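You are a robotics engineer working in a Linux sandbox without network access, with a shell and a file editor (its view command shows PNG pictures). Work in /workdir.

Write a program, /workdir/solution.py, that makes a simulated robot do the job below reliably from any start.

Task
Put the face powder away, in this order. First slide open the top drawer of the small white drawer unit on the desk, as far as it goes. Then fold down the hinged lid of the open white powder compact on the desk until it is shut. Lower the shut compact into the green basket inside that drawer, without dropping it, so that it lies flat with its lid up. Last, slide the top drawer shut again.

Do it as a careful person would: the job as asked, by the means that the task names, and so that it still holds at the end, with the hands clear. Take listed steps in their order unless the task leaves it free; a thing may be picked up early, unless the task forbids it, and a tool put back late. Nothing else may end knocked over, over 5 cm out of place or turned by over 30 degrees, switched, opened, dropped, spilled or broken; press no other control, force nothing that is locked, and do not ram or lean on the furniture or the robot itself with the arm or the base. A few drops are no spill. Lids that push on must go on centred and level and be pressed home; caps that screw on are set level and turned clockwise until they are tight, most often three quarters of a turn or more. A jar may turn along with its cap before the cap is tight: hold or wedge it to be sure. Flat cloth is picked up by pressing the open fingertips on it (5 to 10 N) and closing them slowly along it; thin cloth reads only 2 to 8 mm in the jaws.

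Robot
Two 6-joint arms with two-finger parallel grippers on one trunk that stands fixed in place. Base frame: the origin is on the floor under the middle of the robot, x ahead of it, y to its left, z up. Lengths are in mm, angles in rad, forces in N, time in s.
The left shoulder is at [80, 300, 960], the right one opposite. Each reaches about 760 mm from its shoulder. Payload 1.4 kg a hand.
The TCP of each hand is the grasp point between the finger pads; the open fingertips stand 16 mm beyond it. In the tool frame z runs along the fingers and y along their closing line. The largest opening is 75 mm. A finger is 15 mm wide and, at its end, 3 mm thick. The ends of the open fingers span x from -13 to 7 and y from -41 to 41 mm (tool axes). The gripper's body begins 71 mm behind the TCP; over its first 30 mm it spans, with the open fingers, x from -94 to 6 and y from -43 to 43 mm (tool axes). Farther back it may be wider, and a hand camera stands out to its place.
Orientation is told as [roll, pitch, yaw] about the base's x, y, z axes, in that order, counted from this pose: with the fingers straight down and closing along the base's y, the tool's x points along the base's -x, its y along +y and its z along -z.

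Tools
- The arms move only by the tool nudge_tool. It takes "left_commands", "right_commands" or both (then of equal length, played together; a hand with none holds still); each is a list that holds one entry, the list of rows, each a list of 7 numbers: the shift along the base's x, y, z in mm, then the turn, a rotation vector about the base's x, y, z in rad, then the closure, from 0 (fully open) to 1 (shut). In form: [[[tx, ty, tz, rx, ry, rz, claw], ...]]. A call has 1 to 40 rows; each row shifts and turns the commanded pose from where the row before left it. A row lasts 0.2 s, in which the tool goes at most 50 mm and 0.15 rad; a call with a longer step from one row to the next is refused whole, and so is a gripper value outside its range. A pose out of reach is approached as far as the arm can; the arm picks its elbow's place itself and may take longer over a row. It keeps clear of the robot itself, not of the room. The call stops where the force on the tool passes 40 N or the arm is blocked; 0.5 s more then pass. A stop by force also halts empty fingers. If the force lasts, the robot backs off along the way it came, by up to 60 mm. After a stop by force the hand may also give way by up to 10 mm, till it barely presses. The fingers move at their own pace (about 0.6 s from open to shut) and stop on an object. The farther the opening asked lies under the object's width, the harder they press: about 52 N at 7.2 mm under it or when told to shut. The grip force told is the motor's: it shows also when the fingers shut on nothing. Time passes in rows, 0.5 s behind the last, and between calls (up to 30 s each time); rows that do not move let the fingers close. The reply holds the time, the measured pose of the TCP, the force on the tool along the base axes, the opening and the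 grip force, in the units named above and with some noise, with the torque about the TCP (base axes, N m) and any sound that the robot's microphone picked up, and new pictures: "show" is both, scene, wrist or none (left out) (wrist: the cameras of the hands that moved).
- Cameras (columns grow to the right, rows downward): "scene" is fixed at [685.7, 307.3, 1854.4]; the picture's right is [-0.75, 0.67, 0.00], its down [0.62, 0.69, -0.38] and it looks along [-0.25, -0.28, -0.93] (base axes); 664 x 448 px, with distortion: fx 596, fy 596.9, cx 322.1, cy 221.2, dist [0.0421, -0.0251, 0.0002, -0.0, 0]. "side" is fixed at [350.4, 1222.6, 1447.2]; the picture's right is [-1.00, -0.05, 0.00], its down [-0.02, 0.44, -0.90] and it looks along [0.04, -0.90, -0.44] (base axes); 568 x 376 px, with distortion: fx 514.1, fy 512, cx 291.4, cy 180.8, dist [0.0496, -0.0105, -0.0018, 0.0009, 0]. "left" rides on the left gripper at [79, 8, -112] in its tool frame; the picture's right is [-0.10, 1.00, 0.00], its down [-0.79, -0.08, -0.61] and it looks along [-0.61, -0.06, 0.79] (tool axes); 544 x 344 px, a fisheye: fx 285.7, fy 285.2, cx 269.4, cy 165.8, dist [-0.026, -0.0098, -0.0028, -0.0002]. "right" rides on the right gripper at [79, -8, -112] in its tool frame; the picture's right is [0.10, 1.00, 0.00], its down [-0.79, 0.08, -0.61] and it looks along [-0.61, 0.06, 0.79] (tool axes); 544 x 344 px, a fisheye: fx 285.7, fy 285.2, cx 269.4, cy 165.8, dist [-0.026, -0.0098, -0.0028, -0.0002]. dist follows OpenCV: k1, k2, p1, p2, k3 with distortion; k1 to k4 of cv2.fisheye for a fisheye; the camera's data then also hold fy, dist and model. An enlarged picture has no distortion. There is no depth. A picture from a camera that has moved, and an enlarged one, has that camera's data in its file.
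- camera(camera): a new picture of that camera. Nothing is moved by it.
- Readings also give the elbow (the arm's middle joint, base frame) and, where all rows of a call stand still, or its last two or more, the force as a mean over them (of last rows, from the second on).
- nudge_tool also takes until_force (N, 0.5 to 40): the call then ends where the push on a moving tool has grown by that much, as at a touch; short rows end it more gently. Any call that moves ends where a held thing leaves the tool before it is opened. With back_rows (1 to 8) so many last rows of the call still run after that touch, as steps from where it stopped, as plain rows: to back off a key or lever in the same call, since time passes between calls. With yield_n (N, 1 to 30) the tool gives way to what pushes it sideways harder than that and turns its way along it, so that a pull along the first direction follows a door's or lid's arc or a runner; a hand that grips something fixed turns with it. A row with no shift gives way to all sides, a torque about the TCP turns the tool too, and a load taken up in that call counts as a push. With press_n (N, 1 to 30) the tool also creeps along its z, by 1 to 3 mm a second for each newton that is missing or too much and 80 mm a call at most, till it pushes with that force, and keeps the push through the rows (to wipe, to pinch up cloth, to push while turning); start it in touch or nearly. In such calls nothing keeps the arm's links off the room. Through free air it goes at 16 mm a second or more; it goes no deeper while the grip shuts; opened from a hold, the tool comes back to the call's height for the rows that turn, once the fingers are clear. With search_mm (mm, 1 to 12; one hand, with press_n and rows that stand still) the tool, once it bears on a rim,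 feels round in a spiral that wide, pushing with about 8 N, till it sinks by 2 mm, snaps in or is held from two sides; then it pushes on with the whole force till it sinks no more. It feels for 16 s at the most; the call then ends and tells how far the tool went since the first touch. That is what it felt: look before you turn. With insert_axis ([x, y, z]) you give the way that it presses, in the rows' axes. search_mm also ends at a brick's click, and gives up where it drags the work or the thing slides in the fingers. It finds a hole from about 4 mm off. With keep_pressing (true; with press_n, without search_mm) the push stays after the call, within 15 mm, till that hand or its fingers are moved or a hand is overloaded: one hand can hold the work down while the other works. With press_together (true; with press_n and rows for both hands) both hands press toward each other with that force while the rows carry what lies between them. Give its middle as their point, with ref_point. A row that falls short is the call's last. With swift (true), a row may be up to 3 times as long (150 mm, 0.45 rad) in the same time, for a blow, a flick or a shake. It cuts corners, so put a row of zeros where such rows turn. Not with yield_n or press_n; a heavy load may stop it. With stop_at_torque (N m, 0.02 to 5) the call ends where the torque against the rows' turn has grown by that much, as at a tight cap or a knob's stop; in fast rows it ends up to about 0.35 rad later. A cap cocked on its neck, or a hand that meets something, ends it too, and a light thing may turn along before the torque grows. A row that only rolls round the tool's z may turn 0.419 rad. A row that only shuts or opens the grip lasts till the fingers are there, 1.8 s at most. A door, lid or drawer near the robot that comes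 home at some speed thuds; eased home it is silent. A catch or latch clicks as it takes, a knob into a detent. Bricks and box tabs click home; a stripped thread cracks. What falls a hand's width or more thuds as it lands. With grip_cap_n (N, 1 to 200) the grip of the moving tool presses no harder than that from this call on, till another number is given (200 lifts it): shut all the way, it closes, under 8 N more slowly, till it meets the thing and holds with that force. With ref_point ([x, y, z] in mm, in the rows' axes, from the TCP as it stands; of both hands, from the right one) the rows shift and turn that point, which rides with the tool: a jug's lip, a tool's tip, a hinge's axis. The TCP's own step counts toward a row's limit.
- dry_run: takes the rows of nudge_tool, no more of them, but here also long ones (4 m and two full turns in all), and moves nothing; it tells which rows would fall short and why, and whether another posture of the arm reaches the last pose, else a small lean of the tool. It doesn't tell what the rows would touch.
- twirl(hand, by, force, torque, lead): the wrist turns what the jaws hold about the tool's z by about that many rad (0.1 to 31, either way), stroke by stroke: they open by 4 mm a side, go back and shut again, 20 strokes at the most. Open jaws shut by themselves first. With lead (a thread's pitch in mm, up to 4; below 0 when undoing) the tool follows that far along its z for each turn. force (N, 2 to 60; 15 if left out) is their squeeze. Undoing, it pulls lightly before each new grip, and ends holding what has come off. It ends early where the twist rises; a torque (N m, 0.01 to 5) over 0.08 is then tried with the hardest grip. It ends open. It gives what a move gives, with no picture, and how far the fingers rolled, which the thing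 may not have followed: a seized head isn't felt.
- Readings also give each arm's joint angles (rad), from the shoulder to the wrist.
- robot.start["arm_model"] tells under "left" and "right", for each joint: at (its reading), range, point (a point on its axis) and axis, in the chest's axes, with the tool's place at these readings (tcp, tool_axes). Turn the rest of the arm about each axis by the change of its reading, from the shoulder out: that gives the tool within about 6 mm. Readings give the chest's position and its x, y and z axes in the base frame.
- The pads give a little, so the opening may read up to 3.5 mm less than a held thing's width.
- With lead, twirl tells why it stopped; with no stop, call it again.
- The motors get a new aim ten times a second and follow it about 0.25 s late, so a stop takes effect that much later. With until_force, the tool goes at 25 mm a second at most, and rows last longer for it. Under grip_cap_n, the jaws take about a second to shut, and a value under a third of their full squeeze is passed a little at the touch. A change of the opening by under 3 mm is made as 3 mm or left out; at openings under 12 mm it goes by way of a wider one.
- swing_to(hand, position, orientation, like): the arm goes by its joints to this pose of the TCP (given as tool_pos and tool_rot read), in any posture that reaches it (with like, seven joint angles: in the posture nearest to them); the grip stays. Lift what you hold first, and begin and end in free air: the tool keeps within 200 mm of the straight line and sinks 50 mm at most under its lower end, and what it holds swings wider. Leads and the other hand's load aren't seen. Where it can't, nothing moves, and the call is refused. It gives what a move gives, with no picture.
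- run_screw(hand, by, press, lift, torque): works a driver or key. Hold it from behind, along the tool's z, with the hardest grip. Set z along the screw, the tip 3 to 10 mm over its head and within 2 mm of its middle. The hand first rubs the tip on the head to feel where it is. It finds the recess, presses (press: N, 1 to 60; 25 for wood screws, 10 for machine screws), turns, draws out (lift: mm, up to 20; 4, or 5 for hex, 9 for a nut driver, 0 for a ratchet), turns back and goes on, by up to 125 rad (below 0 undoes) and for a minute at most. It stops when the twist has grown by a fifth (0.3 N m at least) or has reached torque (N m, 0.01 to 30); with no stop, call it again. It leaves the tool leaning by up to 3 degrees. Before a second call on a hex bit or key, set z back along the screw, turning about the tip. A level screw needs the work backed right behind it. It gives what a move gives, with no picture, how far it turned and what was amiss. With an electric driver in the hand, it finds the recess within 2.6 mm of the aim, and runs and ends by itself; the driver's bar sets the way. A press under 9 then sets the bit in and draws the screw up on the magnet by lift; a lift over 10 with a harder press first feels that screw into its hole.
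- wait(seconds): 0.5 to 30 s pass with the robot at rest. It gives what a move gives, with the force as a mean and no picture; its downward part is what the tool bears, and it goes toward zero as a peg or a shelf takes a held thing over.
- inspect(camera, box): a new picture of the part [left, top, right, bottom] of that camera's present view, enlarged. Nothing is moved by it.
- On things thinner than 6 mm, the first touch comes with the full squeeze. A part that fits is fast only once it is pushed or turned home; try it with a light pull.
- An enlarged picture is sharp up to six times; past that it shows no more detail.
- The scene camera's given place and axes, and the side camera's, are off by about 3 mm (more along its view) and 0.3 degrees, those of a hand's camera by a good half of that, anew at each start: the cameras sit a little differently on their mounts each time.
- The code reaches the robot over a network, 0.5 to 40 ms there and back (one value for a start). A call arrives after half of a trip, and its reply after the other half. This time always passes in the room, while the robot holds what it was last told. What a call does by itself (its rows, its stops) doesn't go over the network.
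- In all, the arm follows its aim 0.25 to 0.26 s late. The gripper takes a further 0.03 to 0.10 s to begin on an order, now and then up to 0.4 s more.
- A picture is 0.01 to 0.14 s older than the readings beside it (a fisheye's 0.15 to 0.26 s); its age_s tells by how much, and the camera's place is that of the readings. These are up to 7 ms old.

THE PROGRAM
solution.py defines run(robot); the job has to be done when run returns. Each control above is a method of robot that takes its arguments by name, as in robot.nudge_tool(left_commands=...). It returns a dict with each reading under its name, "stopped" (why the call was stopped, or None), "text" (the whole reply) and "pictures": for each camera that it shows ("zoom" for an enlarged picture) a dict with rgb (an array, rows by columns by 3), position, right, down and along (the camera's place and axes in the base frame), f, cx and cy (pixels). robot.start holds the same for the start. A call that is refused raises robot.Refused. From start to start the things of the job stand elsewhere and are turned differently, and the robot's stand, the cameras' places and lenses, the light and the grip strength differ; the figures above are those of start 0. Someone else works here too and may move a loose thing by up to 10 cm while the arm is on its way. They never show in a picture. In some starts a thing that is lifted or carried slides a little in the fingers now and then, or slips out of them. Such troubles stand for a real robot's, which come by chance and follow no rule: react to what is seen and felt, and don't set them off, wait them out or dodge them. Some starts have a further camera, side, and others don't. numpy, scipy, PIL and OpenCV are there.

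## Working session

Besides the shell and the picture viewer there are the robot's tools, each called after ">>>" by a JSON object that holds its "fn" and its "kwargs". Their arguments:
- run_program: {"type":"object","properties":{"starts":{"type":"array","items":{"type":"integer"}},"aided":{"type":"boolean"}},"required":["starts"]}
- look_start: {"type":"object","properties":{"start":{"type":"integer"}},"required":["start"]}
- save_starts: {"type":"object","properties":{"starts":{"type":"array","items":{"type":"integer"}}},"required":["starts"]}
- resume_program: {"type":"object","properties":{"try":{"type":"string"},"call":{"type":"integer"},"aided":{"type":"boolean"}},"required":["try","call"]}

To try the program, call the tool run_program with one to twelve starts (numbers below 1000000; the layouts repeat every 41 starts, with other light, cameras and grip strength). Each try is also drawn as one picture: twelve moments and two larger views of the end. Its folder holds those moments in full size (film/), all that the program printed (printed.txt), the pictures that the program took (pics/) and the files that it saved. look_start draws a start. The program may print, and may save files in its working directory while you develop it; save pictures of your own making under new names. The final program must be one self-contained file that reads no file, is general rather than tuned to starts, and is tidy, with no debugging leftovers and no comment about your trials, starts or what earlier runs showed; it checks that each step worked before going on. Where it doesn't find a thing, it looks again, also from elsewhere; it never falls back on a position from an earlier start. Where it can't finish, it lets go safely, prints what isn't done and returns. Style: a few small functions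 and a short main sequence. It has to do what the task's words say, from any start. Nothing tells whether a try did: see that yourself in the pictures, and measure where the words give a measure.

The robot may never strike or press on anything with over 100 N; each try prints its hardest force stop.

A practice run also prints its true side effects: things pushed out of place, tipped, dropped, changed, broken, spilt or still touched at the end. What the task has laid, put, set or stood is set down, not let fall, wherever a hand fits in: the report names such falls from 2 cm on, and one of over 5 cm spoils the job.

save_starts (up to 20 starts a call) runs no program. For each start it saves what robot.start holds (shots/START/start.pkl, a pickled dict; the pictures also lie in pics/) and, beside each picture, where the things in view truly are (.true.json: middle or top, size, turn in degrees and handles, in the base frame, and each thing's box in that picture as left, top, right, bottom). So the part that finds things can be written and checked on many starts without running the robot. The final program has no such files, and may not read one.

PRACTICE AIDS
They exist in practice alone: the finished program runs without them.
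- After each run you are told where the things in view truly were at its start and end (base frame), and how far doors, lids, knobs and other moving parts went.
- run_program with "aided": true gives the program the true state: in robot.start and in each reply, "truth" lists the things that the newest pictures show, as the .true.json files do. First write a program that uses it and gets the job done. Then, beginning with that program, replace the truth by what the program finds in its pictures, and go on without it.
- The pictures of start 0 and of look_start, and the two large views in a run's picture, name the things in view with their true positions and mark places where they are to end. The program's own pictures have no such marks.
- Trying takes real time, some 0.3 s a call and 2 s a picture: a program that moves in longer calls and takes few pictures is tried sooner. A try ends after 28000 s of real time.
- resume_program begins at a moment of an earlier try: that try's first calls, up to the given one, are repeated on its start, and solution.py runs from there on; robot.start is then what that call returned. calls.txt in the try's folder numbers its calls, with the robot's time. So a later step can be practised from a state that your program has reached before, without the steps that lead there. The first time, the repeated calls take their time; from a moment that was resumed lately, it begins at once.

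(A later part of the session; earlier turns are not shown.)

>>> {"fn": "run_program", "kwargs": {"starts": [67,68,69,70,82,83,84,85,86,87,88,89], "aided": true}}

```text
start 67: the program ran to its end; ended at 279 s after 168 calls; force stops 0; side effects: none; picture: runs/021_start67/film.png
truly, at the start (base frame, mm): face drawer middle [886.0, -320.0, 939.0], slid to 0.0 (shut 0.0, open 320.0); setting powder compact lid middle [417.0, 325.0, 758.0], turned to 100.0 degrees (shut 0.0, open 125.0); setting powder compact middle [453.0, 314.0, 724.0], turned 73.0 degrees; green basket middle [777.0, -261.0, 948.0], turned -45.0 degrees; pink-cased rose lipstick cap middle [505.0, -85.0, 760.0], turned -141.0 degrees; navy-cased mocha lipstick cap middle [551.0, -128.0, 740.0], turned -152.0 degrees; champagne-cased red lipstick middle [642.0, -210.0, 772.0], turned -144.0 degrees; navy-cased mocha lipstick middle [536.0, -98.0, 740.0], turned -152.0 degrees; clear-capped coral lipstick cap middle [623.0, -172.0, 756.0], turned 49.0 degrees; pink-cased rose lipstick middle [485.0, -60.0, 752.0], turned -141.0 degrees; clear-capped coral lipstick bullet middle [623.0, -172.0, 757.0], slid to 33.0 (shut -1.0, open 34.0); lilac-cased currant lipstick middle [641.0, -212.0, 752.0], turned -136.0 degrees; clear-capped coral lipstick sleeve middle [637.0, -184.0, 759.0], turned to 810.0 degrees (shut 0.0, open 810.0); champagne-cased red lipstick cap middle [665.0, -240.0, 771.0], turned -144.0 degrees; clear-capped coral lipstick middle [650.0, -195.0, 761.0], turned 49.0 degrees; nude liquid lipstick cap middle [519.0, -39.0, 755.0], turned 162.0 degrees
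truly, at the end (base frame, mm): face drawer middle [886.0, -320.0, 939.0], slid to -0.0 (shut 0.0, open 320.0); setting powder compact lid middle [777.0, -274.0, 932.0], turned to -0.0 degrees (shut 0.0, open 125.0); setting powder compact middle [777.0, -274.0, 926.0], turned -128.0 degrees; green basket middle [780.0, -262.0, 948.0], turned -45.0 degrees; mulberry lip cream middle [722.0, -60.0, 783.0], turned -138.0 degrees; gold-cased chestnut lipstick middle [685.0, -91.0, 757.0], turned -138.0 degrees; coral lip gloss middle [718.0, -103.0, 757.0], turned -141.0 degrees; mauve-cased crimson lipstick middle [650.0, -143.0, 758.0], turned -137.0 degrees; lip balm tube cap middle [620.0, -32.0, 763.0], turned -142.0 degrees; black-cased berry liquid lipstick middle [682.0, -144.0, 756.0], turned -139.0 degrees; gold-capped cinnamon lipstick middle [710.0, -65.0, 757.0], turned -141.0 degrees; mulberry lip cream cap middle [735.0, -75.0, 778.0], turned -138.0 degrees; gold-cased chestnut lipstick cap middle [712.0, -122.0, 757.0], turned -138.0 degrees; lip drawer middle [659.0, -94.0, 747.0], slid to 320.0 (shut 0.0, open 320.0); pale pink lip gloss cap middle [633.0, 3.0, 759.0], turned -141.0 degrees; rust lip liner cap middle [599.0, -83.0, 754.0], turned -111.0 degrees
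truly, parts that move: face drawer slides from 0 (shut) to 320 (open) mm: 0 at the start, 0 to 320 on the way, -0 at the end; setting powder compact lid turns from 0 (shut) to 125 (open) degrees: 100 at the start, -0 to 100.2 on the way, -0 at the end; clear-capped coral lipstick bullet slides from -1 (shut) to 34 (open) mm: 33 at the start, 33 to 33 on the way, 33 at the end; clear-capped coral lipstick sleeve turns from 0 (shut) to 810 (open) degrees: 810 at the start, 810 to 810 on the way, 810 at the end; clear-capped dusky pink lipstick sleeve turns from 0 (shut) to 540 (open) degrees: 270 at the start, 270 to 270 on the way, 270 at the end; clear-capped dusky pink lipstick bullet slides from -1 (shut) to 23 (open) mm: 11 at the start, 11 to 11 on the way, 11 at the end; lip drawer slides from 0 (shut) to 320 (open) mm: 320 at the start, 320 to 320 on the way, 320 at the end; green eyeshadow palette lid turns from 0 (shut) to 125 (open) degrees: -0 at the start, -0 to -0 on the way, -0 at the end

start 68: the program ran to its end; ended at 250 s after 155 calls; force stops 1, the hardest at 40 N; side effects: none; picture: runs/021_start68/film.png
truly, at the start (base frame, mm): face drawer middle [886.0, -320.0, 939.0], slid to 0.0 (shut 0.0, open 320.0); setting powder compact lid middle [407.0, 266.0, 758.0], turned to 100.0 degrees (shut 0.0, open 125.0); setting powder compact middle [394.0, 231.0, 724.0], turned -21.0 degrees; green basket middle [777.0, -261.0, 948.0], turned -45.0 degrees; pink-cased rose lipstick cap middle [505.0, -85.0, 760.0], turned -141.0 degrees; navy-cased mocha lipstick cap middle [551.0, -128.0, 740.0], turned -152.0 degrees; champagne-cased red lipstick middle [642.0, -210.0, 772.0], turned -144.0 degrees; navy-cased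 mocha lipstick middle [536.0, -98.0, 740.0], turned -152.0 degrees; cream-cased nude lipstick cap middle [505.0, -74.0, 739.0], turned 138.0 degrees; clear-capped coral lipstick cap middle [623.0, -172.0, 756.0], turned 49.0 degrees; pink-cased rose lipstick middle [485.0, -60.0, 752.0], turned -141.0 degrees; clear-capped coral lipstick bullet middle [623.0, -172.0, 757.0], slid to 33.0 (shut -1.0, open 34.0); lilac-cased currant lipstick middle [641.0, -212.0, 752.0], turned -136.0 degrees; clear-capped coral lipstick sleeve middle [637.0, -184.0, 759.0], turned to 810.0 degrees (shut 0.0, open 810.0); champagne-cased red lipstick cap middle [665.0, -240.0, 771.0], turned -144.0 degrees; clear-capped coral lipstick middle [650.0, -195.0, 761.0], turned 49.0 degrees
truly, at the end (base frame, mm): face drawer middle [886.0, -320.0, 939.0], slid to -0.0 (shut 0.0, open 320.0); setting powder compact lid middle [792.0, -285.0, 932.0], turned to -0.0 degrees (shut 0.0, open 125.0); setting powder compact middle [792.0, -285.0, 926.0], turned -45.0 degrees; green basket middle [782.0, -267.0, 948.0], turned -42.0 degrees; mulberry lip cream middle [722.0, -60.0, 783.0], turned -138.0 degrees; gold-cased chestnut lipstick middle [685.0, -91.0, 757.0], turned -138.0 degrees; lip balm tube cap middle [620.0, -32.0, 763.0], turned -142.0 degrees; coral lip gloss middle [718.0, -103.0, 757.0], turned -141.0 degrees; gold-capped cinnamon lipstick middle [710.0, -65.0, 757.0], turned -141.0 degrees; mauve-cased crimson lipstick middle [650.0, -143.0, 758.0], turned -137.0 degrees; black-cased berry liquid lipstick middle [682.0, -144.0, 756.0], turned -139.0 degrees; pale pink lip gloss cap middle [633.0, 3.0, 759.0], turned -141.0 degrees; mulberry lip cream cap middle [735.0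, -75.0, 778.0], turned -138.0 degrees; gold-cased chestnut lipstick cap middle [712.0, -122.0, 757.0], turned -138.0 degrees; lip drawer middle [659.0, -94.0, 747.0], slid to 320.0 (shut 0.0, open 320.0); rust lip liner cap middle [599.0, -83.0, 754.0], turned -111.0 degrees
truly, parts that move: face drawer slides from 0 (shut) to 320 (open) mm: 0 at the start, 0 to 320 on the way, -0 at the end; setting powder compact lid turns from 0 (shut) to 125 (open) degrees: 100 at the start, -0 to 100 on the way, -0 at the end; clear-capped coral lipstick bullet slides from -1 (shut) to 34 (open) mm: 33 at the start, 33 to 33 on the way, 33 at the end; clear-capped coral lipstick sleeve turns from 0 (shut) to 810 (open) degrees: 810 at the start, 810 to 810 on the way, 810 at the end; clear-capped dusky pink lipstick bullet slides from -1 (shut) to 23 (open) mm: 11 at the start, 11 to 11 on the way, 11 at the end; clear-capped dusky pink lipstick sleeve turns from 0 (shut) to 540 (open) degrees: 270 at the start, 270 to 270 on the way, 270 at the end; lip drawer slides from 0 (shut) to 320 (open) mm: 320 at the start, 320 to 320 on the way, 320 at the end; foundation pump slides from 0 (shut) to 5 (open) mm: -0 at the start, -0 to -0 on the way, -0 at the end

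start 69: the program ran to its end; ended at 271 s after 162 calls; force stops 0; side effects: none; picture: runs/021_start69/film.png
truly, at the start (base frame, mm): face drawer middle [815.0, -320.0, 939.0], slid to 0.0 (shut 0.0, open 320.0); setting powder compact lid middle [312.0, 266.0, 758.0], turned to 100.0 degrees (shut 0.0, open 125.0); setting powder compact middle [331.0, 298.0, 724.0], turned 150.0 degrees; green basket middle [719.0, -275.0, 948.0], turned -35.0 degrees; champagne-cased red lipstick middle [571.0, -210.0, 772.0], turned -144.0 degrees; lilac-cased currant lipstick middle [570.0, -212.0, 752.0], turned -136.0 degrees; champagne-cased red lipstick cap middle [594.0, -240.0, 771.0], turned -144.0 degrees; clear-capped coral lipstick cap middle [552.0, -172.0, 756.0], turned 49.0 degrees; clear-capped coral lipstick bullet middle [552.0, -172.0, 757.0], slid to 33.0 (shut -1.0, open 34.0); navy-cased mocha lipstick cap middle [480.0, -128.0, 740.0], turned -152.0 degrees; clear-capped coral lipstick sleeve middle [567.0, -184.0, 759.0], turned to 810.0 degrees (shut 0.0, open 810.0); clear-capped coral lipstick middle [580.0, -195.0, 761.0], turned 49.0 degrees; lilac-cased currant lipstick cap middle [596.0, -239.0, 752.0], turned -136.0 degrees; pink-cased rose lipstick cap middle [434.0, -85.0, 760.0], turned -141.0 degrees; navy-cased mocha lipstick middle [465.0, -98.0, 740.0], turned -152.0 degrees; red liquid lipstick middle [590.0, -181.0, 754.0], turned -137.0 degrees
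truly, at the end (base frame, mm): face drawer middle [815.0, -320.0, 939.0], slid to -0.0 (shut 0.0, open 320.0); setting powder compact lid middle [724.0, -281.0, 932.0], turned to -0.0 degrees (shut 0.0, open 125.0); setting powder compact middle [724.0, -281.0, 926.0], turned 146.0 degrees; green basket middle [718.0, -278.0, 948.0], turned -35.0 degrees; mulberry lip cream middle [651.0, -60.0, 783.0], turned -138.0 degrees; gold-cased chestnut lipstick middle [614.0, -91.0, 757.0], turned -138.0 degrees; mauve-cased crimson lipstick middle [579.0, -143.0, 758.0], turned -137.0 degrees; coral lip gloss middle [647.0, -103.0, 757.0], turned -141.0 degrees; black-cased berry liquid lipstick middle [612.0, -144.0, 756.0], turned -139.0 degrees; gold-capped cinnamon lipstick middle [639.0, -65.0, 757.0], turned -141.0 degrees; lip balm tube cap middle [550.0, -32.0, 763.0], turned -142.0 degrees; mulberry lip cream cap middle [664.0, -75.0, 778.0], turned -138.0 degrees; gold-cased chestnut lipstick cap middle [641.0, -122.0, 757.0], turned -138.0 degrees; lip drawer middle [589.0, -94.0, 747.0], slid to 320.0 (shut 0.0, open 320.0); pale pink lip gloss cap middle [562.0, 3.0, 759.0], turned -141.0 degrees; rust lip liner cap middle [529.0, -83.0, 754.0], turned -111.0 degrees
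truly, parts that move: face drawer slides from 0 (shut) to 320 (open) mm: 0 at the start, 0 to 320 on the way, -0 at the end; setting powder compact lid turns from 0 (shut) to 125 (open) degrees: 100 at the start, -0 to 100 on the way, -0 at the end; clear-capped coral lipstick bullet slides from -1 (shut) to 34 (open) mm: 33 at the start, 33 to 33 on the way, 33 at the end; clear-capped coral lipstick sleeve turns from 0 (shut) to 810 (open) degrees: 810 at the start, 810 to 810 on the way, 810 at the end; clear-capped dusky pink lipstick sleeve turns from 0 (shut) to 540 (open) degrees: 270 at the start, 270 to 270 on the way, 270 at the end; clear-capped dusky pink lipstick bullet slides from -1 (shut) to 23 (open) mm: 11 at the start, 11 to 11 on the way, 11 at the end; lip drawer slides from 0 (shut) to 320 (open) mm: 320 at the start, 320 to 320 on the way, 320 at the end; green eyeshadow palette lid turns from 0 (shut) to 125 (open) degrees: -0 at the start, -0 to -0 on the way, -0 at the end

start 70: the program ran to its end; ended at 255 s after 159 calls; force stops 0; side effects: none; picture: runs/021_start70/film.png
truly, at the start (base frame, mm): face drawer middle [886.0, -320.0, 939.0], slid to 0.0 (shut 0.0, open 320.0); setting powder compact lid middle [451.0, 294.0, 758.0], turned to 100.0 degrees (shut 0.0, open 125.0); setting powder compact middle [436.0, 260.0, 724.0], turned -24.0 degrees; green basket middle [826.0, -287.0, 948.0], turned 48.0 degrees; pink-cased rose lipstick cap middle [505.0, -85.0, 760.0], turned -141.0 degrees; navy-cased mocha lipstick cap middle [551.0, -128.0, 740.0], turned -152.0 degrees; champagne-cased red lipstick middle [642.0, -210.0, 772.0], turned -144.0 degrees; navy-cased mocha lipstick middle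 [536.0, -98.0, 740.0], turned -152.0 degrees; cream-cased nude lipstick cap middle [505.0, -74.0, 739.0], turned 138.0 degrees; pink-cased rose lipstick middle [485.0, -60.0, 752.0], turned -141.0 degrees; clear-capped coral lipstick cap middle [623.0, -172.0, 756.0], turned 49.0 degrees; clear-capped coral lipstick bullet middle [623.0, -172.0, 757.0], slid to 33.0 (shut -1.0, open 34.0); lilac-cased currant lipstick middle [641.0, -212.0, 752.0], turned -136.0 degrees; clear-capped coral lipstick sleeve middle [637.0, -184.0, 759.0], turned to 810.0 degrees (shut 0.0, open 810.0); champagne-cased red lipstick cap middle [665.0, -240.0, 771.0], turned -144.0 degrees; clear-capped coral lipstick middle [650.0, -195.0, 761.0], turned 49.0 degrees
truly, at the end (base frame, mm): face drawer middle [886.0, -320.0, 939.0], slid to -0.0 (shut 0.0, open 320.0); setting powder compact lid middle [812.0, -256.0, 932.0], turned to -0.0 degrees (shut 0.0, open 125.0); setting powder compact middle [812.0, -256.0, 926.0], turned -119.0 degrees; green basket middle [814.0, -273.0, 948.0], turned 47.0 degrees; mulberry lip cream middle [722.0, -60.0, 783.0], turned -138.0 degrees; gold-cased chestnut lipstick middle [685.0, -91.0, 757.0], turned -138.0 degrees; mauve-cased crimson lipstick middle [650.0, -143.0, 758.0], turned -137.0 degrees; lip balm tube cap middle [620.0, -32.0, 763.0], turned -142.0 degrees; coral lip gloss middle [718.0, -103.0, 757.0], turned -141.0 degrees; black-cased berry liquid lipstick middle [682.0, -144.0, 756.0], turned -139.0 degrees; gold-capped cinnamon lipstick middle [710.0, -65.0, 757.0], turned -141.0 degrees; mulberry lip cream cap middle [735.0, -75.0, 778.0], turned -138.0 degrees; gold-cased chestnut lipstick cap middle [712.0, -122.0,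 757.0], turned -138.0 degrees; lip drawer middle [659.0, -94.0, 747.0], slid to 320.0 (shut 0.0, open 320.0); pale pink lip gloss cap middle [633.0, 3.0, 759.0], turned -141.0 degrees; rust lip liner cap middle [599.0, -83.0, 754.0], turned -111.0 degrees
truly, parts that move: face drawer slides from 0 (shut) to 320 (open) mm: 0 at the start, 0 to 320 on the way, -0 at the end; setting powder compact lid turns from 0 (shut) to 125 (open) degrees: 100 at the start, -0 to 100 on the way, -0 at the end; clear-capped coral lipstick bullet slides from -1 (shut) to 34 (open) mm: 33 at the start, 33 to 33 on the way, 33 at the end; clear-capped coral lipstick sleeve turns from 0 (shut) to 810 (open) degrees: 810 at the start, 810 to 810 on the way, 810 at the end; clear-capped dusky pink lipstick bullet slides from -1 (shut) to 23 (open) mm: 11 at the start, 11 to 11 on the way, 11 at the end; clear-capped dusky pink lipstick sleeve turns from 0 (shut) to 540 (open) degrees: 270 at the start, 270 to 270 on the way, 270 at the end; lip drawer slides from 0 (shut) to 320 (open) mm: 320 at the start, 320 to 320 on the way, 320 at the end; blush compact lid turns from 0 (shut) to 125 (open) degrees: -0 at the start, -0 to -0 on the way, -0 at the end

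start 82: the program ran to its end; ended at 255 s after 150 calls; force stops 0; side effects: none; picture: runs/021_start82/film.png
truly, at the start (base frame, mm): face drawer middle [815.0, -249.0, 939.0], slid to 0.0 (shut 0.0, open 320.0); setting powder compact lid middle [400.0, 401.0, 758.0], turned to 100.0 degrees (shut 0.0, open 125.0); setting powder compact middle [366.0, 386.0, 724.0], turned -66.0 degrees; green basket middle [757.0, -213.0, 948.0], turned -45.0 degrees; champagne-cased red lipstick middle [571.0, -140.0, 772.0], turned -144.0 degrees; champagne-cased red lipstick cap middle [594.0, -169.0, 771.0], turned -144.0 degrees; rose lip tint middle [523.0, 97.0, 751.0], turned -140.0 degrees; lilac-cased currant lipstick middle [570.0, -142.0, 752.0], turned -136.0 degrees; lilac-cased currant lipstick cap middle [596.0, -168.0, 752.0], turned -136.0 degrees; clear lip gloss middle [579.0, 131.0, 752.0], turned -138.0 degrees; pale pink lip gloss middle [546.0, 94.0, 759.0], turned -141.0 degrees; mini lip gloss middle [518.0, 87.0, 738.0], turned -136.0 degrees; berry lip gloss middle [537.0, 99.0, 739.0], turned -142.0 degrees; yellow lip oil middle [564.0, 98.0, 755.0], turned -145.0 degrees; clear-capped coral lipstick sleeve middle [567.0, -114.0, 759.0], turned to 810.0 degrees (shut 0.0, open 810.0); clear-capped coral lipstick middle [580.0, -125.0, 761.0], turned 49.0 degrees
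truly, at the end (base frame, mm): face drawer middle [815.0, -249.0, 939.0], slid to -0.0 (shut 0.0, open 320.0); setting powder compact lid middle [741.0, -216.0, 932.0], turned to -0.0 degrees (shut 0.0, open 125.0); setting powder compact middle [741.0, -216.0, 926.0], turned -130.0 degrees; green basket middle [755.0, -216.0, 948.0], turned -45.0 degrees; mulberry lip cream middle [651.0, 11.0, 783.0], turned -138.0 degrees; gold-cased chestnut lipstick middle [614.0, -21.0, 757.0], turned -138.0 degrees; mauve-cased crimson lipstick middle [579.0, -72.0, 758.0], turned -137.0 degrees; black-cased berry liquid lipstick middle [612.0, -73.0, 756.0], turned -139.0 degrees; coral lip gloss middle [647.0, -33.0, 757.0], turned -141.0 degrees; gold-capped cinnamon lipstick middle [639.0, 5.0, 757.0], turned -141.0 degrees; gold-cased chestnut lipstick cap middle [641.0, -52.0, 757.0], turned -138.0 degrees; lip balm tube cap middle [550.0, 39.0, 763.0], turned -142.0 degrees; mulberry lip cream cap middle [664.0, -4.0, 778.0], turned -138.0 degrees; lip drawer middle [589.0, -23.0, 747.0], slid to 320.0 (shut 0.0, open 320.0); rust lip liner cap middle [529.0, -12.0, 754.0], turned -111.0 degrees; pale pink lip gloss cap middle [562.0, 74.0, 759.0], turned -141.0 degrees
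truly, parts that move: face drawer slides from 0 (shut) to 320 (open) mm: 0 at the start, 0 to 320 on the way, -0 at the end; setting powder compact lid turns from 0 (shut) to 125 (open) degrees: 100 at the start, -0 to 100 on the way, -0 at the end; clear-capped coral lipstick sleeve turns from 0 (shut) to 810 (open) degrees: 810 at the start, 810 to 810 on the way, 810 at the end; clear-capped coral lipstick bullet slides from -1 (shut) to 34 (open) mm: 33 at the start, 33 to 33 on the way, 33 at the end; clear-capped dusky pink lipstick bullet slides from -1 (shut) to 23 (open) mm: 11 at the start, 11 to 11 on the way, 11 at the end; clear-capped dusky pink lipstick sleeve turns from 0 (shut) to 540 (open) degrees: 270 at the start, 270 to 270 on the way, 270 at the end; lip drawer slides from 0 (shut) to 320 (open) mm: 320 at the start, 320 to 320 on the way, 320 at the end; blush compact lid turns from 0 (shut) to 125 (open) degrees: -0 at the start, -0 to -0 on the way, -0 at the end

start 83: the program ran to its end; ended at 238 s after 152 calls; force stops 1, the hardest at 40 N; side effects: none; picture: runs/021_start83/film.png
truly, at the start (base frame, mm): face drawer middle [850.0, -285.0, 939.0], slid to 0.0 (shut 0.0, open 320.0); setting powder compact lid middle [471.0, 257.0, 758.0], turned to 100.0 degrees (shut 0.0, open 125.0); setting powder compact middle [436.0, 267.0, 724.0], turned -106.0 degrees; champagne-cased red lipstick middle [607.0, -175.0, 772.0], turned -144.0 degrees; lilac-cased currant lipstick middle [605.0, -177.0, 752.0], turned -136.0 degrees; champagne-cased red lipstick cap middle [629.0, -204.0, 771.0], turned -144.0 degrees; navy-cased mocha lipstick cap middle [516.0, -92.0, 740.0], turned -152.0 degrees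; clear-capped coral lipstick cap middle [588.0, -137.0, 756.0], turned 49.0 degrees; clear-capped coral lipstick bullet middle [587.0, -136.0, 757.0], slid to 33.0 (shut -1.0, open 34.0); clear-capped coral lipstick sleeve middle [602.0, -149.0, 759.0], turned to 810.0 degrees (shut 0.0, open 810.0); lilac-cased currant lipstick cap middle [631.0, -204.0, 752.0], turned -136.0 degrees; clear-capped coral lipstick middle [615.0, -160.0, 761.0], turned 49.0 degrees; pink-cased rose lipstick cap middle [469.0, -49.0, 760.0], turned -141.0 degrees; navy-cased mocha lipstick middle [500.0, -63.0, 740.0], turned -152.0 degrees; copper lip gloss cap middle [620.0, -170.0, 738.0], turned -138.0 degrees; cream-cased nude lipstick cap middle [470.0, -39.0, 739.0], turned 138.0 degrees
truly, at the end (base frame, mm): face drawer middle [850.0, -285.0, 939.0], slid to -0.0 (shut 0.0, open 320.0); setting powder compact lid middle [818.0, -207.0, 932.0], turned to -0.0 degrees (shut 0.0, open 125.0); setting powder compact middle [818.0, -207.0, 926.0], turned -127.0 degrees; green basket middle [826.0, -205.0, 948.0], turned 140.0 degrees; mulberry lip cream middle [686.0, -25.0, 783.0], turned -138.0 degrees; gold-cased chestnut lipstick middle [649.0, -56.0, 757.0], turned -138.0 degrees; mauve-cased crimson lipstick middle [615.0, -108.0, 758.0], turned -137.0 degrees; coral lip gloss middle [683.0, -68.0, 757.0], turned -141.0 degrees; black-cased berry liquid lipstick middle [647.0, -109.0, 756.0], turned -139.0 degrees; mulberry lip cream cap middle [699.0, -39.0, 778.0], turned -138.0 degrees; gold-capped cinnamon lipstick middle [675.0, -30.0, 757.0], turned -141.0 degrees; gold-cased chestnut lipstick cap middle [677.0, -87.0, 757.0], turned -138.0 degrees; lip balm tube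 cap middle [585.0, 4.0, 763.0], turned -142.0 degrees; lip drawer middle [624.0, -58.0, 747.0], slid to 320.0 (shut 0.0, open 320.0); pale pink lip gloss cap middle [597.0, 38.0, 759.0], turned -141.0 degrees; rust lip liner cap middle [564.0, -47.0, 754.0], turned -111.0 degrees
truly, parts that move: face drawer slides from 0 (shut) to 320 (open) mm: 0 at the start, 0 to 320 on the way, -0 at the end; setting powder compact lid turns from 0 (shut) to 125 (open) degrees: 100 at the start, -0 to 100 on the way, -0 at the end; clear-capped coral lipstick bullet slides from -1 (shut) to 34 (open) mm: 33 at the start, 33 to 33 on the way, 33 at the end; clear-capped coral lipstick sleeve turns from 0 (shut) to 810 (open) degrees: 810 at the start, 810 to 810 on the way, 810 at the end; clear-capped dusky pink lipstick sleeve turns from 0 (shut) to 540 (open) degrees: 270 at the start, 270 to 270 on the way, 270 at the end; clear-capped dusky pink lipstick bullet slides from -1 (shut) to 23 (open) mm: 11 at the start, 11 to 11 on the way, 11 at the end; lip drawer slides from 0 (shut) to 320 (open) mm: 320 at the start, 320 to 320 on the way, 320 at the end; green eyeshadow palette lid turns from 0 (shut) to 125 (open) degrees: -0 at the start, -0 to -0 on the way, -0 at the end

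start 84: the program ran to its end; ended at 239 s after 144 calls; force stops 0; side effects: none; picture: runs/021_start84/film.png
truly, at the start (base frame, mm): face drawer middle [850.0, -285.0, 939.0], slid to 0.0 (shut 0.0, open 320.0); setting powder compact lid middle [450.0, 132.0, 758.0], turned to 100.0 degrees (shut 0.0, open 125.0); setting powder compact middle [414.0, 127.0, 724.0], turned -82.0 degrees; green basket middle [815.0, -198.0, 948.0], turned -48.0 degrees; champagne-cased red lipstick middle [607.0, -175.0, 772.0], turned -144.0 degrees; lilac-cased currant lipstick middle [605.0, -177.0, 752.0], turned -136.0 degrees; champagne-cased red lipstick cap middle [629.0, -204.0, 771.0], turned -144.0 degrees; navy-cased mocha lipstick cap middle [516.0, -92.0, 740.0], turned -152.0 degrees; clear-capped coral lipstick cap middle [588.0, -137.0, 756.0], turned 49.0 degrees; clear-capped coral lipstick bullet middle [587.0, -136.0, 757.0], slid to 33.0 (shut -1.0, open 34.0); clear-capped coral lipstick sleeve middle [602.0, -149.0, 759.0], turned to 810.0 degrees (shut 0.0, open 810.0); lilac-cased currant lipstick cap middle [631.0, -204.0, 752.0], turned -136.0 degrees; pink-cased rose lipstick cap middle [469.0, -49.0, 760.0], turned -141.0 degrees; clear-capped coral lipstick middle [615.0, -160.0, 761.0], turned 49.0 degrees; copper lip gloss middle [606.0, -154.0, 738.0], turned -138.0 degrees; navy-cased mocha lipstick middle [500.0, -63.0, 740.0], turned -152.0 degrees
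truly, at the end (base frame, mm): face drawer middle [850.0, -285.0, 939.0], slid to 0.0 (shut 0.0, open 320.0); setting powder compact lid middle [819.0, -200.0, 932.0], turned to -0.0 degrees (shut 0.0, open 125.0); setting powder compact middle [819.0, -200.0, 926.0], turned -141.0 degrees; green basket middle [815.0, -198.0, 948.0], turned -48.0 degrees; mulberry lip cream middle [686.0, -25.0, 783.0], turned -138.0 degrees; gold-cased chestnut lipstick middle [649.0, -56.0, 757.0], turned -138.0 degrees; mauve-cased crimson lipstick middle [615.0, -108.0, 758.0], turned -137.0 degrees; lip balm tube cap middle [585.0, 4.0, 763.0], turned -142.0 degrees; black-cased berry liquid lipstick middle [647.0, -109.0, 756.0], turned -139.0 degrees; coral lip gloss middle [683.0, -68.0, 757.0], turned -141.0 degrees; gold-capped cinnamon lipstick middle [675.0, -30.0, 757.0], turned -141.0 degrees; lip drawer middle [624.0, -58.0, 747.0], slid to 320.0 (shut 0.0, open 320.0); rust lip liner cap middle [564.0, -47.0, 754.0], turned -111.0 degrees; gold-cased chestnut lipstick cap middle [677.0, -87.0, 757.0], turned -138.0 degrees; pale pink lip gloss cap middle [597.0, 38.0, 759.0], turned -141.0 degrees; clear-capped dusky pink lipstick cap middle [558.0, -30.0, 758.0], turned -117.0 degrees
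truly, parts that move: face drawer slides from 0 (shut) to 320 (open) mm: 0 at the start, 0 to 320 on the way, 0 at the end; setting powder compact lid turns from 0 (shut) to 125 (open) degrees: 100 at the start, -0 to 100 on the way, -0 at the end; clear-capped coral lipstick bullet slides from -1 (shut) to 34 (open) mm: 33 at the start, 33 to 33 on the way, 33 at the end; clear-capped coral lipstick sleeve turns from 0 (shut) to 810 (open) degrees: 810 at the start, 810 to 810 on the way, 810 at the end; clear-capped dusky pink lipstick sleeve turns from 0 (shut) to 540 (open) degrees: 270 at the start, 270 to 270 on the way, 270 at the end; clear-capped dusky pink lipstick bullet slides from -1 (shut) to 23 (open) mm: 11 at the start, 11 to 11 on the way, 11 at the end; lip drawer slides from 0 (shut) to 320 (open) mm: 320 at the start, 320 to 320 on the way, 320 at the end; foundation pump slides from 0 (shut) to 5 (open) mm: -0 at the start, -0 to -0 on the way, -0 at the end

start 85: the program ran to its end; ended at 268 s after 163 calls; force stops 0; side effects: none; picture: runs/021_start85/film.png
truly, at the start (base frame, mm): face drawer middle [815.0, -320.0, 939.0], slid to 0.0 (shut 0.0, open 320.0); setting powder compact lid middle [395.0, 313.0, 758.0], turned to 100.0 degrees (shut 0.0, open 125.0); setting powder compact middle [428.0, 332.0, 724.0], turned 120.0 degrees; green basket middle [713.0, -268.0, 948.0], turned -45.0 degrees; champagne-cased red lipstick middle [571.0, -210.0, 772.0], turned -144.0 degrees; lilac-cased currant lipstick middle [570.0, -212.0, 752.0], turned -136.0 degrees; champagne-cased red lipstick cap middle [594.0, -240.0, 771.0], turned -144.0 degrees; clear-capped coral lipstick cap middle [552.0,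 -172.0, 756.0], turned 49.0 degrees; clear-capped coral lipstick bullet middle [552.0, -172.0, 757.0], slid to 33.0 (shut -1.0, open 34.0); navy-cased mocha lipstick cap middle [480.0, -128.0, 740.0], turned -152.0 degrees; clear-capped coral lipstick sleeve middle [567.0, -184.0, 759.0], turned to 810.0 degrees (shut 0.0, open 810.0); clear-capped coral lipstick middle [580.0, -195.0, 761.0], turned 49.0 degrees; lilac-cased currant lipstick cap middle [596.0, -239.0, 752.0], turned -136.0 degrees; pink-cased rose lipstick cap middle [434.0, -85.0, 760.0], turned -141.0 degrees; navy-cased mocha lipstick middle [465.0, -98.0, 740.0], turned -152.0 degrees; red liquid lipstick middle [590.0, -181.0, 754.0], turned -137.0 degrees
truly, at the end (base frame, mm): face drawer middle [815.0, -320.0, 939.0], slid to -0.0 (shut 0.0, open 320.0); setting powder compact lid middle [710.0, -268.0, 932.0], turned to -0.0 degrees (shut 0.0, open 125.0); setting powder compact middle [710.0, -268.0, 926.0], turned -133.0 degrees; green basket middle [714.0, -269.0, 948.0], turned -45.0 degrees; mulberry lip cream middle [651.0, -60.0, 783.0], turned -138.0 degrees; gold-cased chestnut lipstick middle [614.0, -91.0, 757.0], turned -138.0 degrees; mauve-cased crimson lipstick middle [579.0, -143.0, 758.0], turned -137.0 degrees; black-cased berry liquid lipstick middle [612.0, -144.0, 756.0], turned -139.0 degrees; coral lip gloss middle [647.0, -103.0, 757.0], turned -141.0 degrees; lip balm tube cap middle [550.0, -32.0, 763.0], turned -142.0 degrees; gold-capped cinnamon lipstick middle [639.0, -65.0, 757.0], turned -141.0 degrees; gold-cased chestnut lipstick cap middle [641.0, -122.0, 757.0], turned -138.0 degrees; mulberry lip cream cap middle [664.0, -75.0, 778.0], turned -138.0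 degrees; lip drawer middle [589.0, -94.0, 747.0], slid to 320.0 (shut 0.0, open 320.0); rust lip liner cap middle [529.0, -83.0, 754.0], turned -111.0 degrees; pale pink lip gloss cap middle [562.0, 3.0, 759.0], turned -141.0 degrees
truly, parts that move: face drawer slides from 0 (shut) to 320 (open) mm: 0 at the start, 0 to 320 on the way, -0 at the end; setting powder compact lid turns from 0 (shut) to 125 (open) degrees: 100 at the start, -0 to 100.2 on the way, -0 at the end; clear-capped coral lipstick bullet slides from -1 (shut) to 34 (open) mm: 33 at the start, 33 to 33 on the way, 33 at the end; clear-capped coral lipstick sleeve turns from 0 (shut) to 810 (open) degrees: 810 at the start, 810 to 810 on the way, 810 at the end; clear-capped dusky pink lipstick sleeve turns from 0 (shut) to 540 (open) degrees: 270 at the start, 270 to 270 on the way, 270 at the end; clear-capped dusky pink lipstick bullet slides from -1 (shut) to 23 (open) mm: 11 at the start, 11 to 11 on the way, 11 at the end; lip drawer slides from 0 (shut) to 320 (open) mm: 320 at the start, 320 to 320 on the way, 320 at the end; green eyeshadow palette lid turns from 0 (shut) to 125 (open) degrees: -0 at the start, -0 to -0 on the way, -0 at the end

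start 86: the program ran to its end; ended at 247 s after 150 calls; force stops 0; side effects: none; picture: runs/021_start86/film.png
truly, at the start (base frame, mm): face drawer middle [815.0, -320.0, 939.0], slid to 0.0 (shut 0.0, open 320.0); setting powder compact lid middle [425.0, 269.0, 758.0], turned to 100.0 degrees (shut 0.0, open 125.0); setting powder compact middle [392.0, 251.0, 724.0], turned -61.0 degrees; green basket middle [792.0, -243.0, 948.0], turned -152.0 degrees; champagne-cased red lipstick middle [571.0, -210.0, 772.0], turned -144.0 degrees; lilac-cased currant lipstick middle [570.0, -212.0, 752.0], turned -136.0 degrees; champagne-cased red lipstick cap middle [594.0, -240.0, 771.0], turned -144.0 degrees; clear-capped coral lipstick cap middle [552.0, -172.0, 756.0], turned 49.0 degrees; navy-cased mocha lipstick cap middle [480.0, -128.0, 740.0], turned -152.0 degrees; clear-capped coral lipstick bullet middle [552.0, -172.0, 757.0], slid to 33.0 (shut -1.0, open 34.0); clear-capped coral lipstick sleeve middle [567.0, -184.0, 759.0], turned to 810.0 degrees (shut 0.0, open 810.0); clear-capped coral lipstick middle [580.0, -195.0, 761.0], turned 49.0 degrees; lilac-cased currant lipstick cap middle [596.0, -239.0, 752.0], turned -136.0 degrees; pink-cased rose lipstick cap middle [434.0, -85.0, 760.0], turned -141.0 degrees; copper lip gloss middle [570.0, -189.0, 738.0], turned -138.0 degrees; navy-cased mocha lipstick middle [465.0, -98.0, 740.0], turned -152.0 degrees
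truly, at the end (base frame, mm): face drawer middle [815.0, -320.0, 939.0], slid to -0.0 (shut 0.0, open 320.0); setting powder compact lid middle [748.0, -268.0, 932.0], turned to -0.0 degrees (shut 0.0, open 125.0); setting powder compact middle [748.0, -268.0, 926.0], turned -137.0 degrees; green basket middle [747.0, -291.0, 948.0], turned -152.0 degrees; mulberry lip cream middle [651.0, -60.0, 783.0], turned -138.0 degrees; gold-cased chestnut lipstick middle [614.0, -91.0, 757.0], turned -138.0 degrees; coral lip gloss middle [647.0, -103.0, 757.0], turned -141.0 degrees; mauve-cased crimson lipstick middle [579.0, -143.0, 758.0], turned -137.0 degrees; black-cased berry liquid lipstick middle [612.0, -144.0, 756.0], turned -139.0 degrees; gold-capped cinnamon lipstick middle [639.0, -65.0, 757.0], turned -141.0 degrees; mulberry lip cream cap middle [664.0, -75.0, 778.0], turned -138.0 degrees; lip balm tube cap middle [550.0, -32.0, 763.0], turned -142.0 degrees; gold-cased chestnut lipstick cap middle [641.0, -122.0, 757.0], turned -138.0 degrees; lip drawer middle [589.0, -94.0, 747.0], slid to 320.0 (shut 0.0, open 320.0); pale pink lip gloss cap middle [562.0, 3.0, 759.0], turned -141.0 degrees; black-cased brown lip cream middle [659.0, -55.0, 757.0], turned -134.0 degrees
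truly, parts that move: face drawer slides from 0 (shut) to 320 (open) mm: 0 at the start, 0 to 320 on the way, -0 at the end; setting powder compact lid turns from 0 (shut) to 125 (open) degrees: 100 at the start, -0 to 100 on the way, -0 at the end; clear-capped coral lipstick bullet slides from -1 (shut) to 34 (open) mm: 33 at the start, 33 to 33 on the way, 33 at the end; clear-capped coral lipstick sleeve turns from 0 (shut) to 810 (open) degrees: 810 at the start, 810 to 810 on the way, 810 at the end; clear-capped dusky pink lipstick sleeve turns from 0 (shut) to 540 (open) degrees: 270 at the start, 270 to 270 on the way, 270 at the end; clear-capped dusky pink lipstick bullet slides from -1 (shut) to 23 (open) mm: 11 at the start, 11 to 11 on the way, 11 at the end; lip drawer slides from 0 (shut) to 320 (open) mm: 320 at the start, 320 to 320 on the way, 320 at the end; mirror head turns from -10 (shut) to 60 (open) degrees: 10 at the start, 10 to 10 on the way, 10 at the end

start 87: the program ran to its end; ended at 263 s after 158 calls; force stops 0; side effects: none; picture: runs/021_start87/film.png
truly, at the start (base frame, mm): face drawer middle [815.0, -249.0, 939.0], slid to 0.0 (shut 0.0, open 320.0); setting powder compact lid middle [260.0, 257.0, 758.0], turned to 100.0 degrees (shut 0.0, open 125.0); setting powder compact middle [293.0, 274.0, 724.0], turned 117.0 degrees; champagne-cased red lipstick middle [571.0, -140.0, 772.0], turned -144.0 degrees; champagne-cased red lipstick cap middle [594.0, -169.0, 771.0], turned -144.0 degrees; rose lip tint middle [523.0, 97.0, 751.0], turned -140.0 degrees; lilac-cased currant lipstick middle [570.0, -142.0, 752.0], turned -136.0 degrees; lilac-cased currant lipstick cap middle [596.0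, -168.0, 752.0], turned -136.0 degrees; clear lip gloss middle [579.0, 131.0, 752.0], turned -138.0 degrees; pale pink lip gloss middle [546.0, 94.0, 759.0], turned -141.0 degrees; white basket middle [629.0, 361.0, 748.0], turned -132.0 degrees; yellow lip oil middle [564.0, 98.0, 755.0], turned -145.0 degrees; clear-capped coral lipstick sleeve middle [567.0, -114.0, 759.0], turned to 810.0 degrees (shut 0.0, open 810.0); clear-capped coral lipstick middle [580.0, -125.0, 761.0], turned 49.0 degrees; peach shimmer lip gloss middle [594.0, 129.0, 764.0], turned -138.0 degrees; clear-capped coral lipstick bullet middle [552.0, -101.0, 757.0], slid to 33.0 (shut -1.0, open 34.0)
truly, at the end (base frame, mm): face drawer middle [815.0, -249.0, 939.0], slid to -0.0 (shut 0.0, open 320.0); setting powder compact lid middle [797.0, -149.0, 932.0], turned to -0.0 degrees (shut 0.0, open 125.0); setting powder compact middle [797.0, -149.0, 926.0], turned -136.0 degrees; green basket middle [804.0, -162.0, 948.0], turned 135.0 degrees; mulberry lip cream middle [651.0, 11.0, 783.0], turned -138.0 degrees; gold-cased chestnut lipstick middle [614.0, -21.0, 757.0], turned -138.0 degrees; coral lip gloss middle [647.0, -33.0, 757.0], turned -141.0 degrees; mulberry lip cream cap middle [664.0, -4.0, 778.0], turned -138.0 degrees; gold-capped cinnamon lipstick middle [639.0, 5.0, 757.0], turned -141.0 degrees; black-cased berry liquid lipstick middle [612.0, -73.0, 756.0], turned -139.0 degrees; mauve-cased crimson lipstick middle [579.0, -72.0, 758.0], turned -137.0 degrees; gold-cased chestnut lipstick cap middle [641.0, -52.0, 757.0], turned -138.0 degrees; lip balm tube cap middle [550.0, 39.0, 763.0], turned -142.0 degrees; lip drawer middle [589.0, -23.0, 747.0], slid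 to 320.0 (shut 0.0, open 320.0); pale pink lip gloss cap middle [562.0, 74.0, 759.0], turned -141.0 degrees; black-cased brown lip cream middle [659.0, 16.0, 757.0], turned -134.0 degrees
truly, parts that move: face drawer slides from 0 (shut) to 320 (open) mm: 0 at the start, 0 to 320 on the way, -0 at the end; setting powder compact lid turns from 0 (shut) to 125 (open) degrees: 100 at the start, -0 to 100.1 on the way, -0 at the end; clear-capped coral lipstick sleeve turns from 0 (shut) to 810 (open) degrees: 810 at the start, 810 to 810 on the way, 810 at the end; clear-capped coral lipstick bullet slides from -1 (shut) to 34 (open) mm: 33 at the start, 33 to 33 on the way, 33 at the end; clear-capped dusky pink lipstick sleeve turns from 0 (shut) to 540 (open) degrees: 270 at the start, 270 to 270 on the way, 270 at the end; clear-capped dusky pink lipstick bullet slides from -1 (shut) to 23 (open) mm: 11 at the start, 11 to 11 on the way, 11 at the end; lip drawer slides from 0 (shut) to 320 (open) mm: 320 at the start, 320 to 320 on the way, 320 at the end; green eyeshadow palette lid turns from 0 (shut) to 125 (open) degrees: -0 at the start, -0 to -0 on the way, -0 at the end

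start 88: the program ran to its end; ended at 275 s after 168 calls; force stops 0; side effects: none; picture: runs/021_start88/film.png
truly, at the start (base frame, mm): face drawer middle [886.0, -249.0, 939.0], slid to 0.0 (shut 0.0, open 320.0); setting powder compact lid middle [499.0, 402.0, 758.0], turned to 100.0 degrees (shut 0.0, open 125.0); setting powder compact middle [479.0, 371.0, 724.0], turned -33.0 degrees; green basket middle [861.0, -137.0, 948.0], turned -139.0 degrees; bronze-cased brown lipstick middle [518.0, 63.0, 739.0], turned 136.0 degrees; rose lip tint middle [593.0, 97.0, 751.0], turned -140.0 degrees; nude liquid lipstick middle [523.0, 45.0, 755.0], turned 162.0 degrees; champagne-cased red lipstick middle [642.0, -140.0, 772.0], turned -144.0 degrees; bronze-cased brown lipstick cap middle [497.0, 41.0, 739.0], turned 136.0 degrees; champagne-cased red lipstick cap middle [665.0, -169.0, 771.0], turned -144.0 degrees; lilac-cased currant lipstick middle [641.0, -142.0, 752.0], turned -136.0 degrees; brick red lip lacquer middle [586.0, 74.0, 749.0], turned -137.0 degrees; navy-cased mocha lipstick cap middle [551.0, -57.0, 740.0], turned -152.0 degrees; pale pink lip gloss middle [616.0, 94.0, 759.0], turned -141.0 degrees; slim gold-cased sand lipstick middle [527.0, 44.0, 737.0], turned 133.0 degrees; clear-capped coral lipstick cap middle [623.0, -101.0, 756.0], turned 49.0 degrees
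truly, at the end (base frame, mm): face drawer middle [886.0, -249.0, 939.0], slid to -0.0 (shut 0.0, open 320.0); setting powder compact lid middle [847.0, -137.0, 932.0], turned to -0.0 degrees (shut 0.0, open 125.0); setting powder compact middle [847.0, -137.0, 926.0], turned -22.0 degrees; green basket middle [846.0, -147.0, 948.0], turned -133.0 degrees; mulberry lip cream middle [722.0, 11.0, 783.0], turned -138.0 degrees; gold-cased chestnut lipstick middle [685.0, -21.0, 757.0], turned -138.0 degrees; mauve-cased crimson lipstick middle [650.0, -72.0, 758.0], turned -137.0 degrees; black-cased berry liquid lipstick middle [682.0, -73.0, 756.0], turned -139.0 degrees; coral lip gloss middle [718.0, -33.0, 757.0], turned -141.0 degrees; lip balm tube cap middle [620.0, 39.0, 763.0], turned -142.0 degrees; gold-capped cinnamon lipstick middle [710.0, 5.0, 757.0], turned -141.0 degrees; gold-cased chestnut lipstick cap middle [712.0, -52.0, 757.0], turned -138.0 degrees; lip drawer middle [659.0, -23.0, 747.0], slid to 320.0 (shut 0.0, open 320.0); mulberry lip cream cap middle [735.0, -4.0, 778.0], turned -138.0 degrees; rust lip liner cap middle [599.0, -12.0, 754.0], turned -111.0 degrees; clear-capped dusky pink lipstick cap middle [594.0, 6.0, 758.0], turned -117.0 degrees
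truly, parts that move: face drawer slides from 0 (shut) to 320 (open) mm: 0 at the start, 0 to 320 on the way, -0 at the end; setting powder compact lid turns from 0 (shut) to 125 (open) degrees: 100 at the start, -0 to 100 on the way, -0 at the end; clear-capped coral lipstick bullet slides from -1 (shut) to 34 (open) mm: 33 at the start, 33 to 33 on the way, 33 at the end; clear-capped coral lipstick sleeve turns from 0 (shut) to 810 (open) degrees: 810 at the start, 810 to 810 on the way, 810 at the end; clear-capped dusky pink lipstick sleeve turns from 0 (shut) to 540 (open) degrees: 270 at the start, 270 to 270 on the way, 270 at the end; clear-capped dusky pink lipstick bullet slides from -1 (shut) to 23 (open) mm: 11 at the start, 11 to 11 on the way, 11 at the end; lip drawer slides from 0 (shut) to 320 (open) mm: 320 at the start, 320 to 320 on the way, 320 at the end; green eyeshadow palette lid turns from 0 (shut) to 125 (open) degrees: -0 at the start, -0 to -0 on the way, -0 at the end

start 89: the program ran to its end; ended at 293 s after 183 calls; force stops 0; side effects: none; picture: runs/021_start89/film.png
truly, at the start (base frame, mm): face drawer middle [886.0, -249.0, 939.0], slid to 0.0 (shut 0.0, open 320.0); setting powder compact lid middle [548.0, 213.0, 758.0], turned to 100.0 degrees (shut 0.0, open 125.0); setting powder compact middle [565.0, 245.0, 724.0], turned 152.0 degrees; green basket middle [856.0, -168.0, 948.0], turned -147.0 degrees; bronze-cased brown lipstick middle [518.0, 63.0, 739.0], turned 136.0 degrees; rose lip tint middle [593.0, 97.0, 751.0], turned -140.0 degrees; nude liquid lipstick middle [523.0, 45.0, 755.0], turned 162.0 degrees; champagne-cased red lipstick middle [642.0, -140.0, 772.0], turned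 -144.0 degrees; bronze-cased brown lipstick cap middle [497.0, 41.0, 739.0], turned 136.0 degrees; champagne-cased red lipstick cap middle [665.0, -169.0, 771.0], turned -144.0 degrees; lilac-cased currant lipstick middle [641.0, -142.0, 752.0], turned -136.0 degrees; navy-cased mocha lipstick cap middle [551.0, -57.0, 740.0], turned -152.0 degrees; brick red lip lacquer middle [586.0, 74.0, 749.0], turned -137.0 degrees; pale pink lip gloss middle [616.0, 94.0, 759.0], turned -141.0 degrees; berry lip gloss middle [608.0, 99.0, 739.0], turned -142.0 degrees; clear-capped coral lipstick cap middle [623.0, -101.0, 756.0], turned 49.0 degrees
truly, at the end (base frame, mm): face drawer middle [886.0, -249.0, 939.0], slid to -0.0 (shut 0.0, open 320.0); setting powder compact lid middle [854.0, -144.0, 932.0], turned to -0.0 degrees (shut 0.0, open 125.0); setting powder compact middle [854.0, -144.0, 926.0], turned 137.0 degrees; green basket middle [853.0, -162.0, 948.0], turned -148.0 degrees; mulberry lip cream middle [722.0, 11.0, 783.0], turned -138.0 degrees; gold-cased chestnut lipstick middle [685.0, -21.0, 757.0], turned -138.0 degrees; lip balm tube cap middle [620.0, 39.0, 763.0], turned -142.0 degrees; mauve-cased crimson lipstick middle [650.0, -72.0, 758.0], turned -137.0 degrees; coral lip gloss middle [718.0, -33.0, 757.0], turned -141.0 degrees; pale pink lip gloss cap middle [633.0, 74.0, 759.0], turned -141.0 degrees; gold-capped cinnamon lipstick middle [710.0, 5.0, 757.0], turned -141.0 degrees; black-cased berry liquid lipstick middle [682.0, -73.0, 756.0], turned -139.0 degrees; clear-capped dusky pink lipstick cap middle [594.0, 6.0, 758.0], turned -117.0 degrees; rust lip liner cap middle [599.0, -12.0, 754.0], turned -111.0 degrees; lip drawer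 middle [659.0, -23.0, 747.0], slid to 320.0 (shut 0.0, open 320.0); gold-cased chestnut lipstick cap middle [712.0, -52.0, 757.0], turned -138.0 degrees
truly, parts that move: face drawer slides from 0 (shut) to 320 (open) mm: 0 at the start, 0 to 320 on the way, -0 at the end; setting powder compact lid turns from 0 (shut) to 125 (open) degrees: 100 at the start, -0 to 100 on the way, -0 at the end; clear-capped coral lipstick bullet slides from -1 (shut) to 34 (open) mm: 33 at the start, 33 to 33 on the way, 33 at the end; clear-capped coral lipstick sleeve turns from 0 (shut) to 810 (open) degrees: 810 at the start, 810 to 810 on the way, 810 at the end; clear-capped dusky pink lipstick bullet slides from -1 (shut) to 23 (open) mm: 11 at the start, 11 to 11 on the way, 11 at the end; lip drawer slides from 0 (shut) to 320 (open) mm: 320 at the start, 320 to 320 on the way, 320 at the end; clear-capped dusky pink lipstick sleeve turns from 0 (shut) to 540 (open) degrees: 270 at the start, 270 to 270 on the way, 270 at the end; foundation pump slides from 0 (shut) to 5 (open) mm: -0 at the start, -0 to -0 on the way, -0 at the end
```

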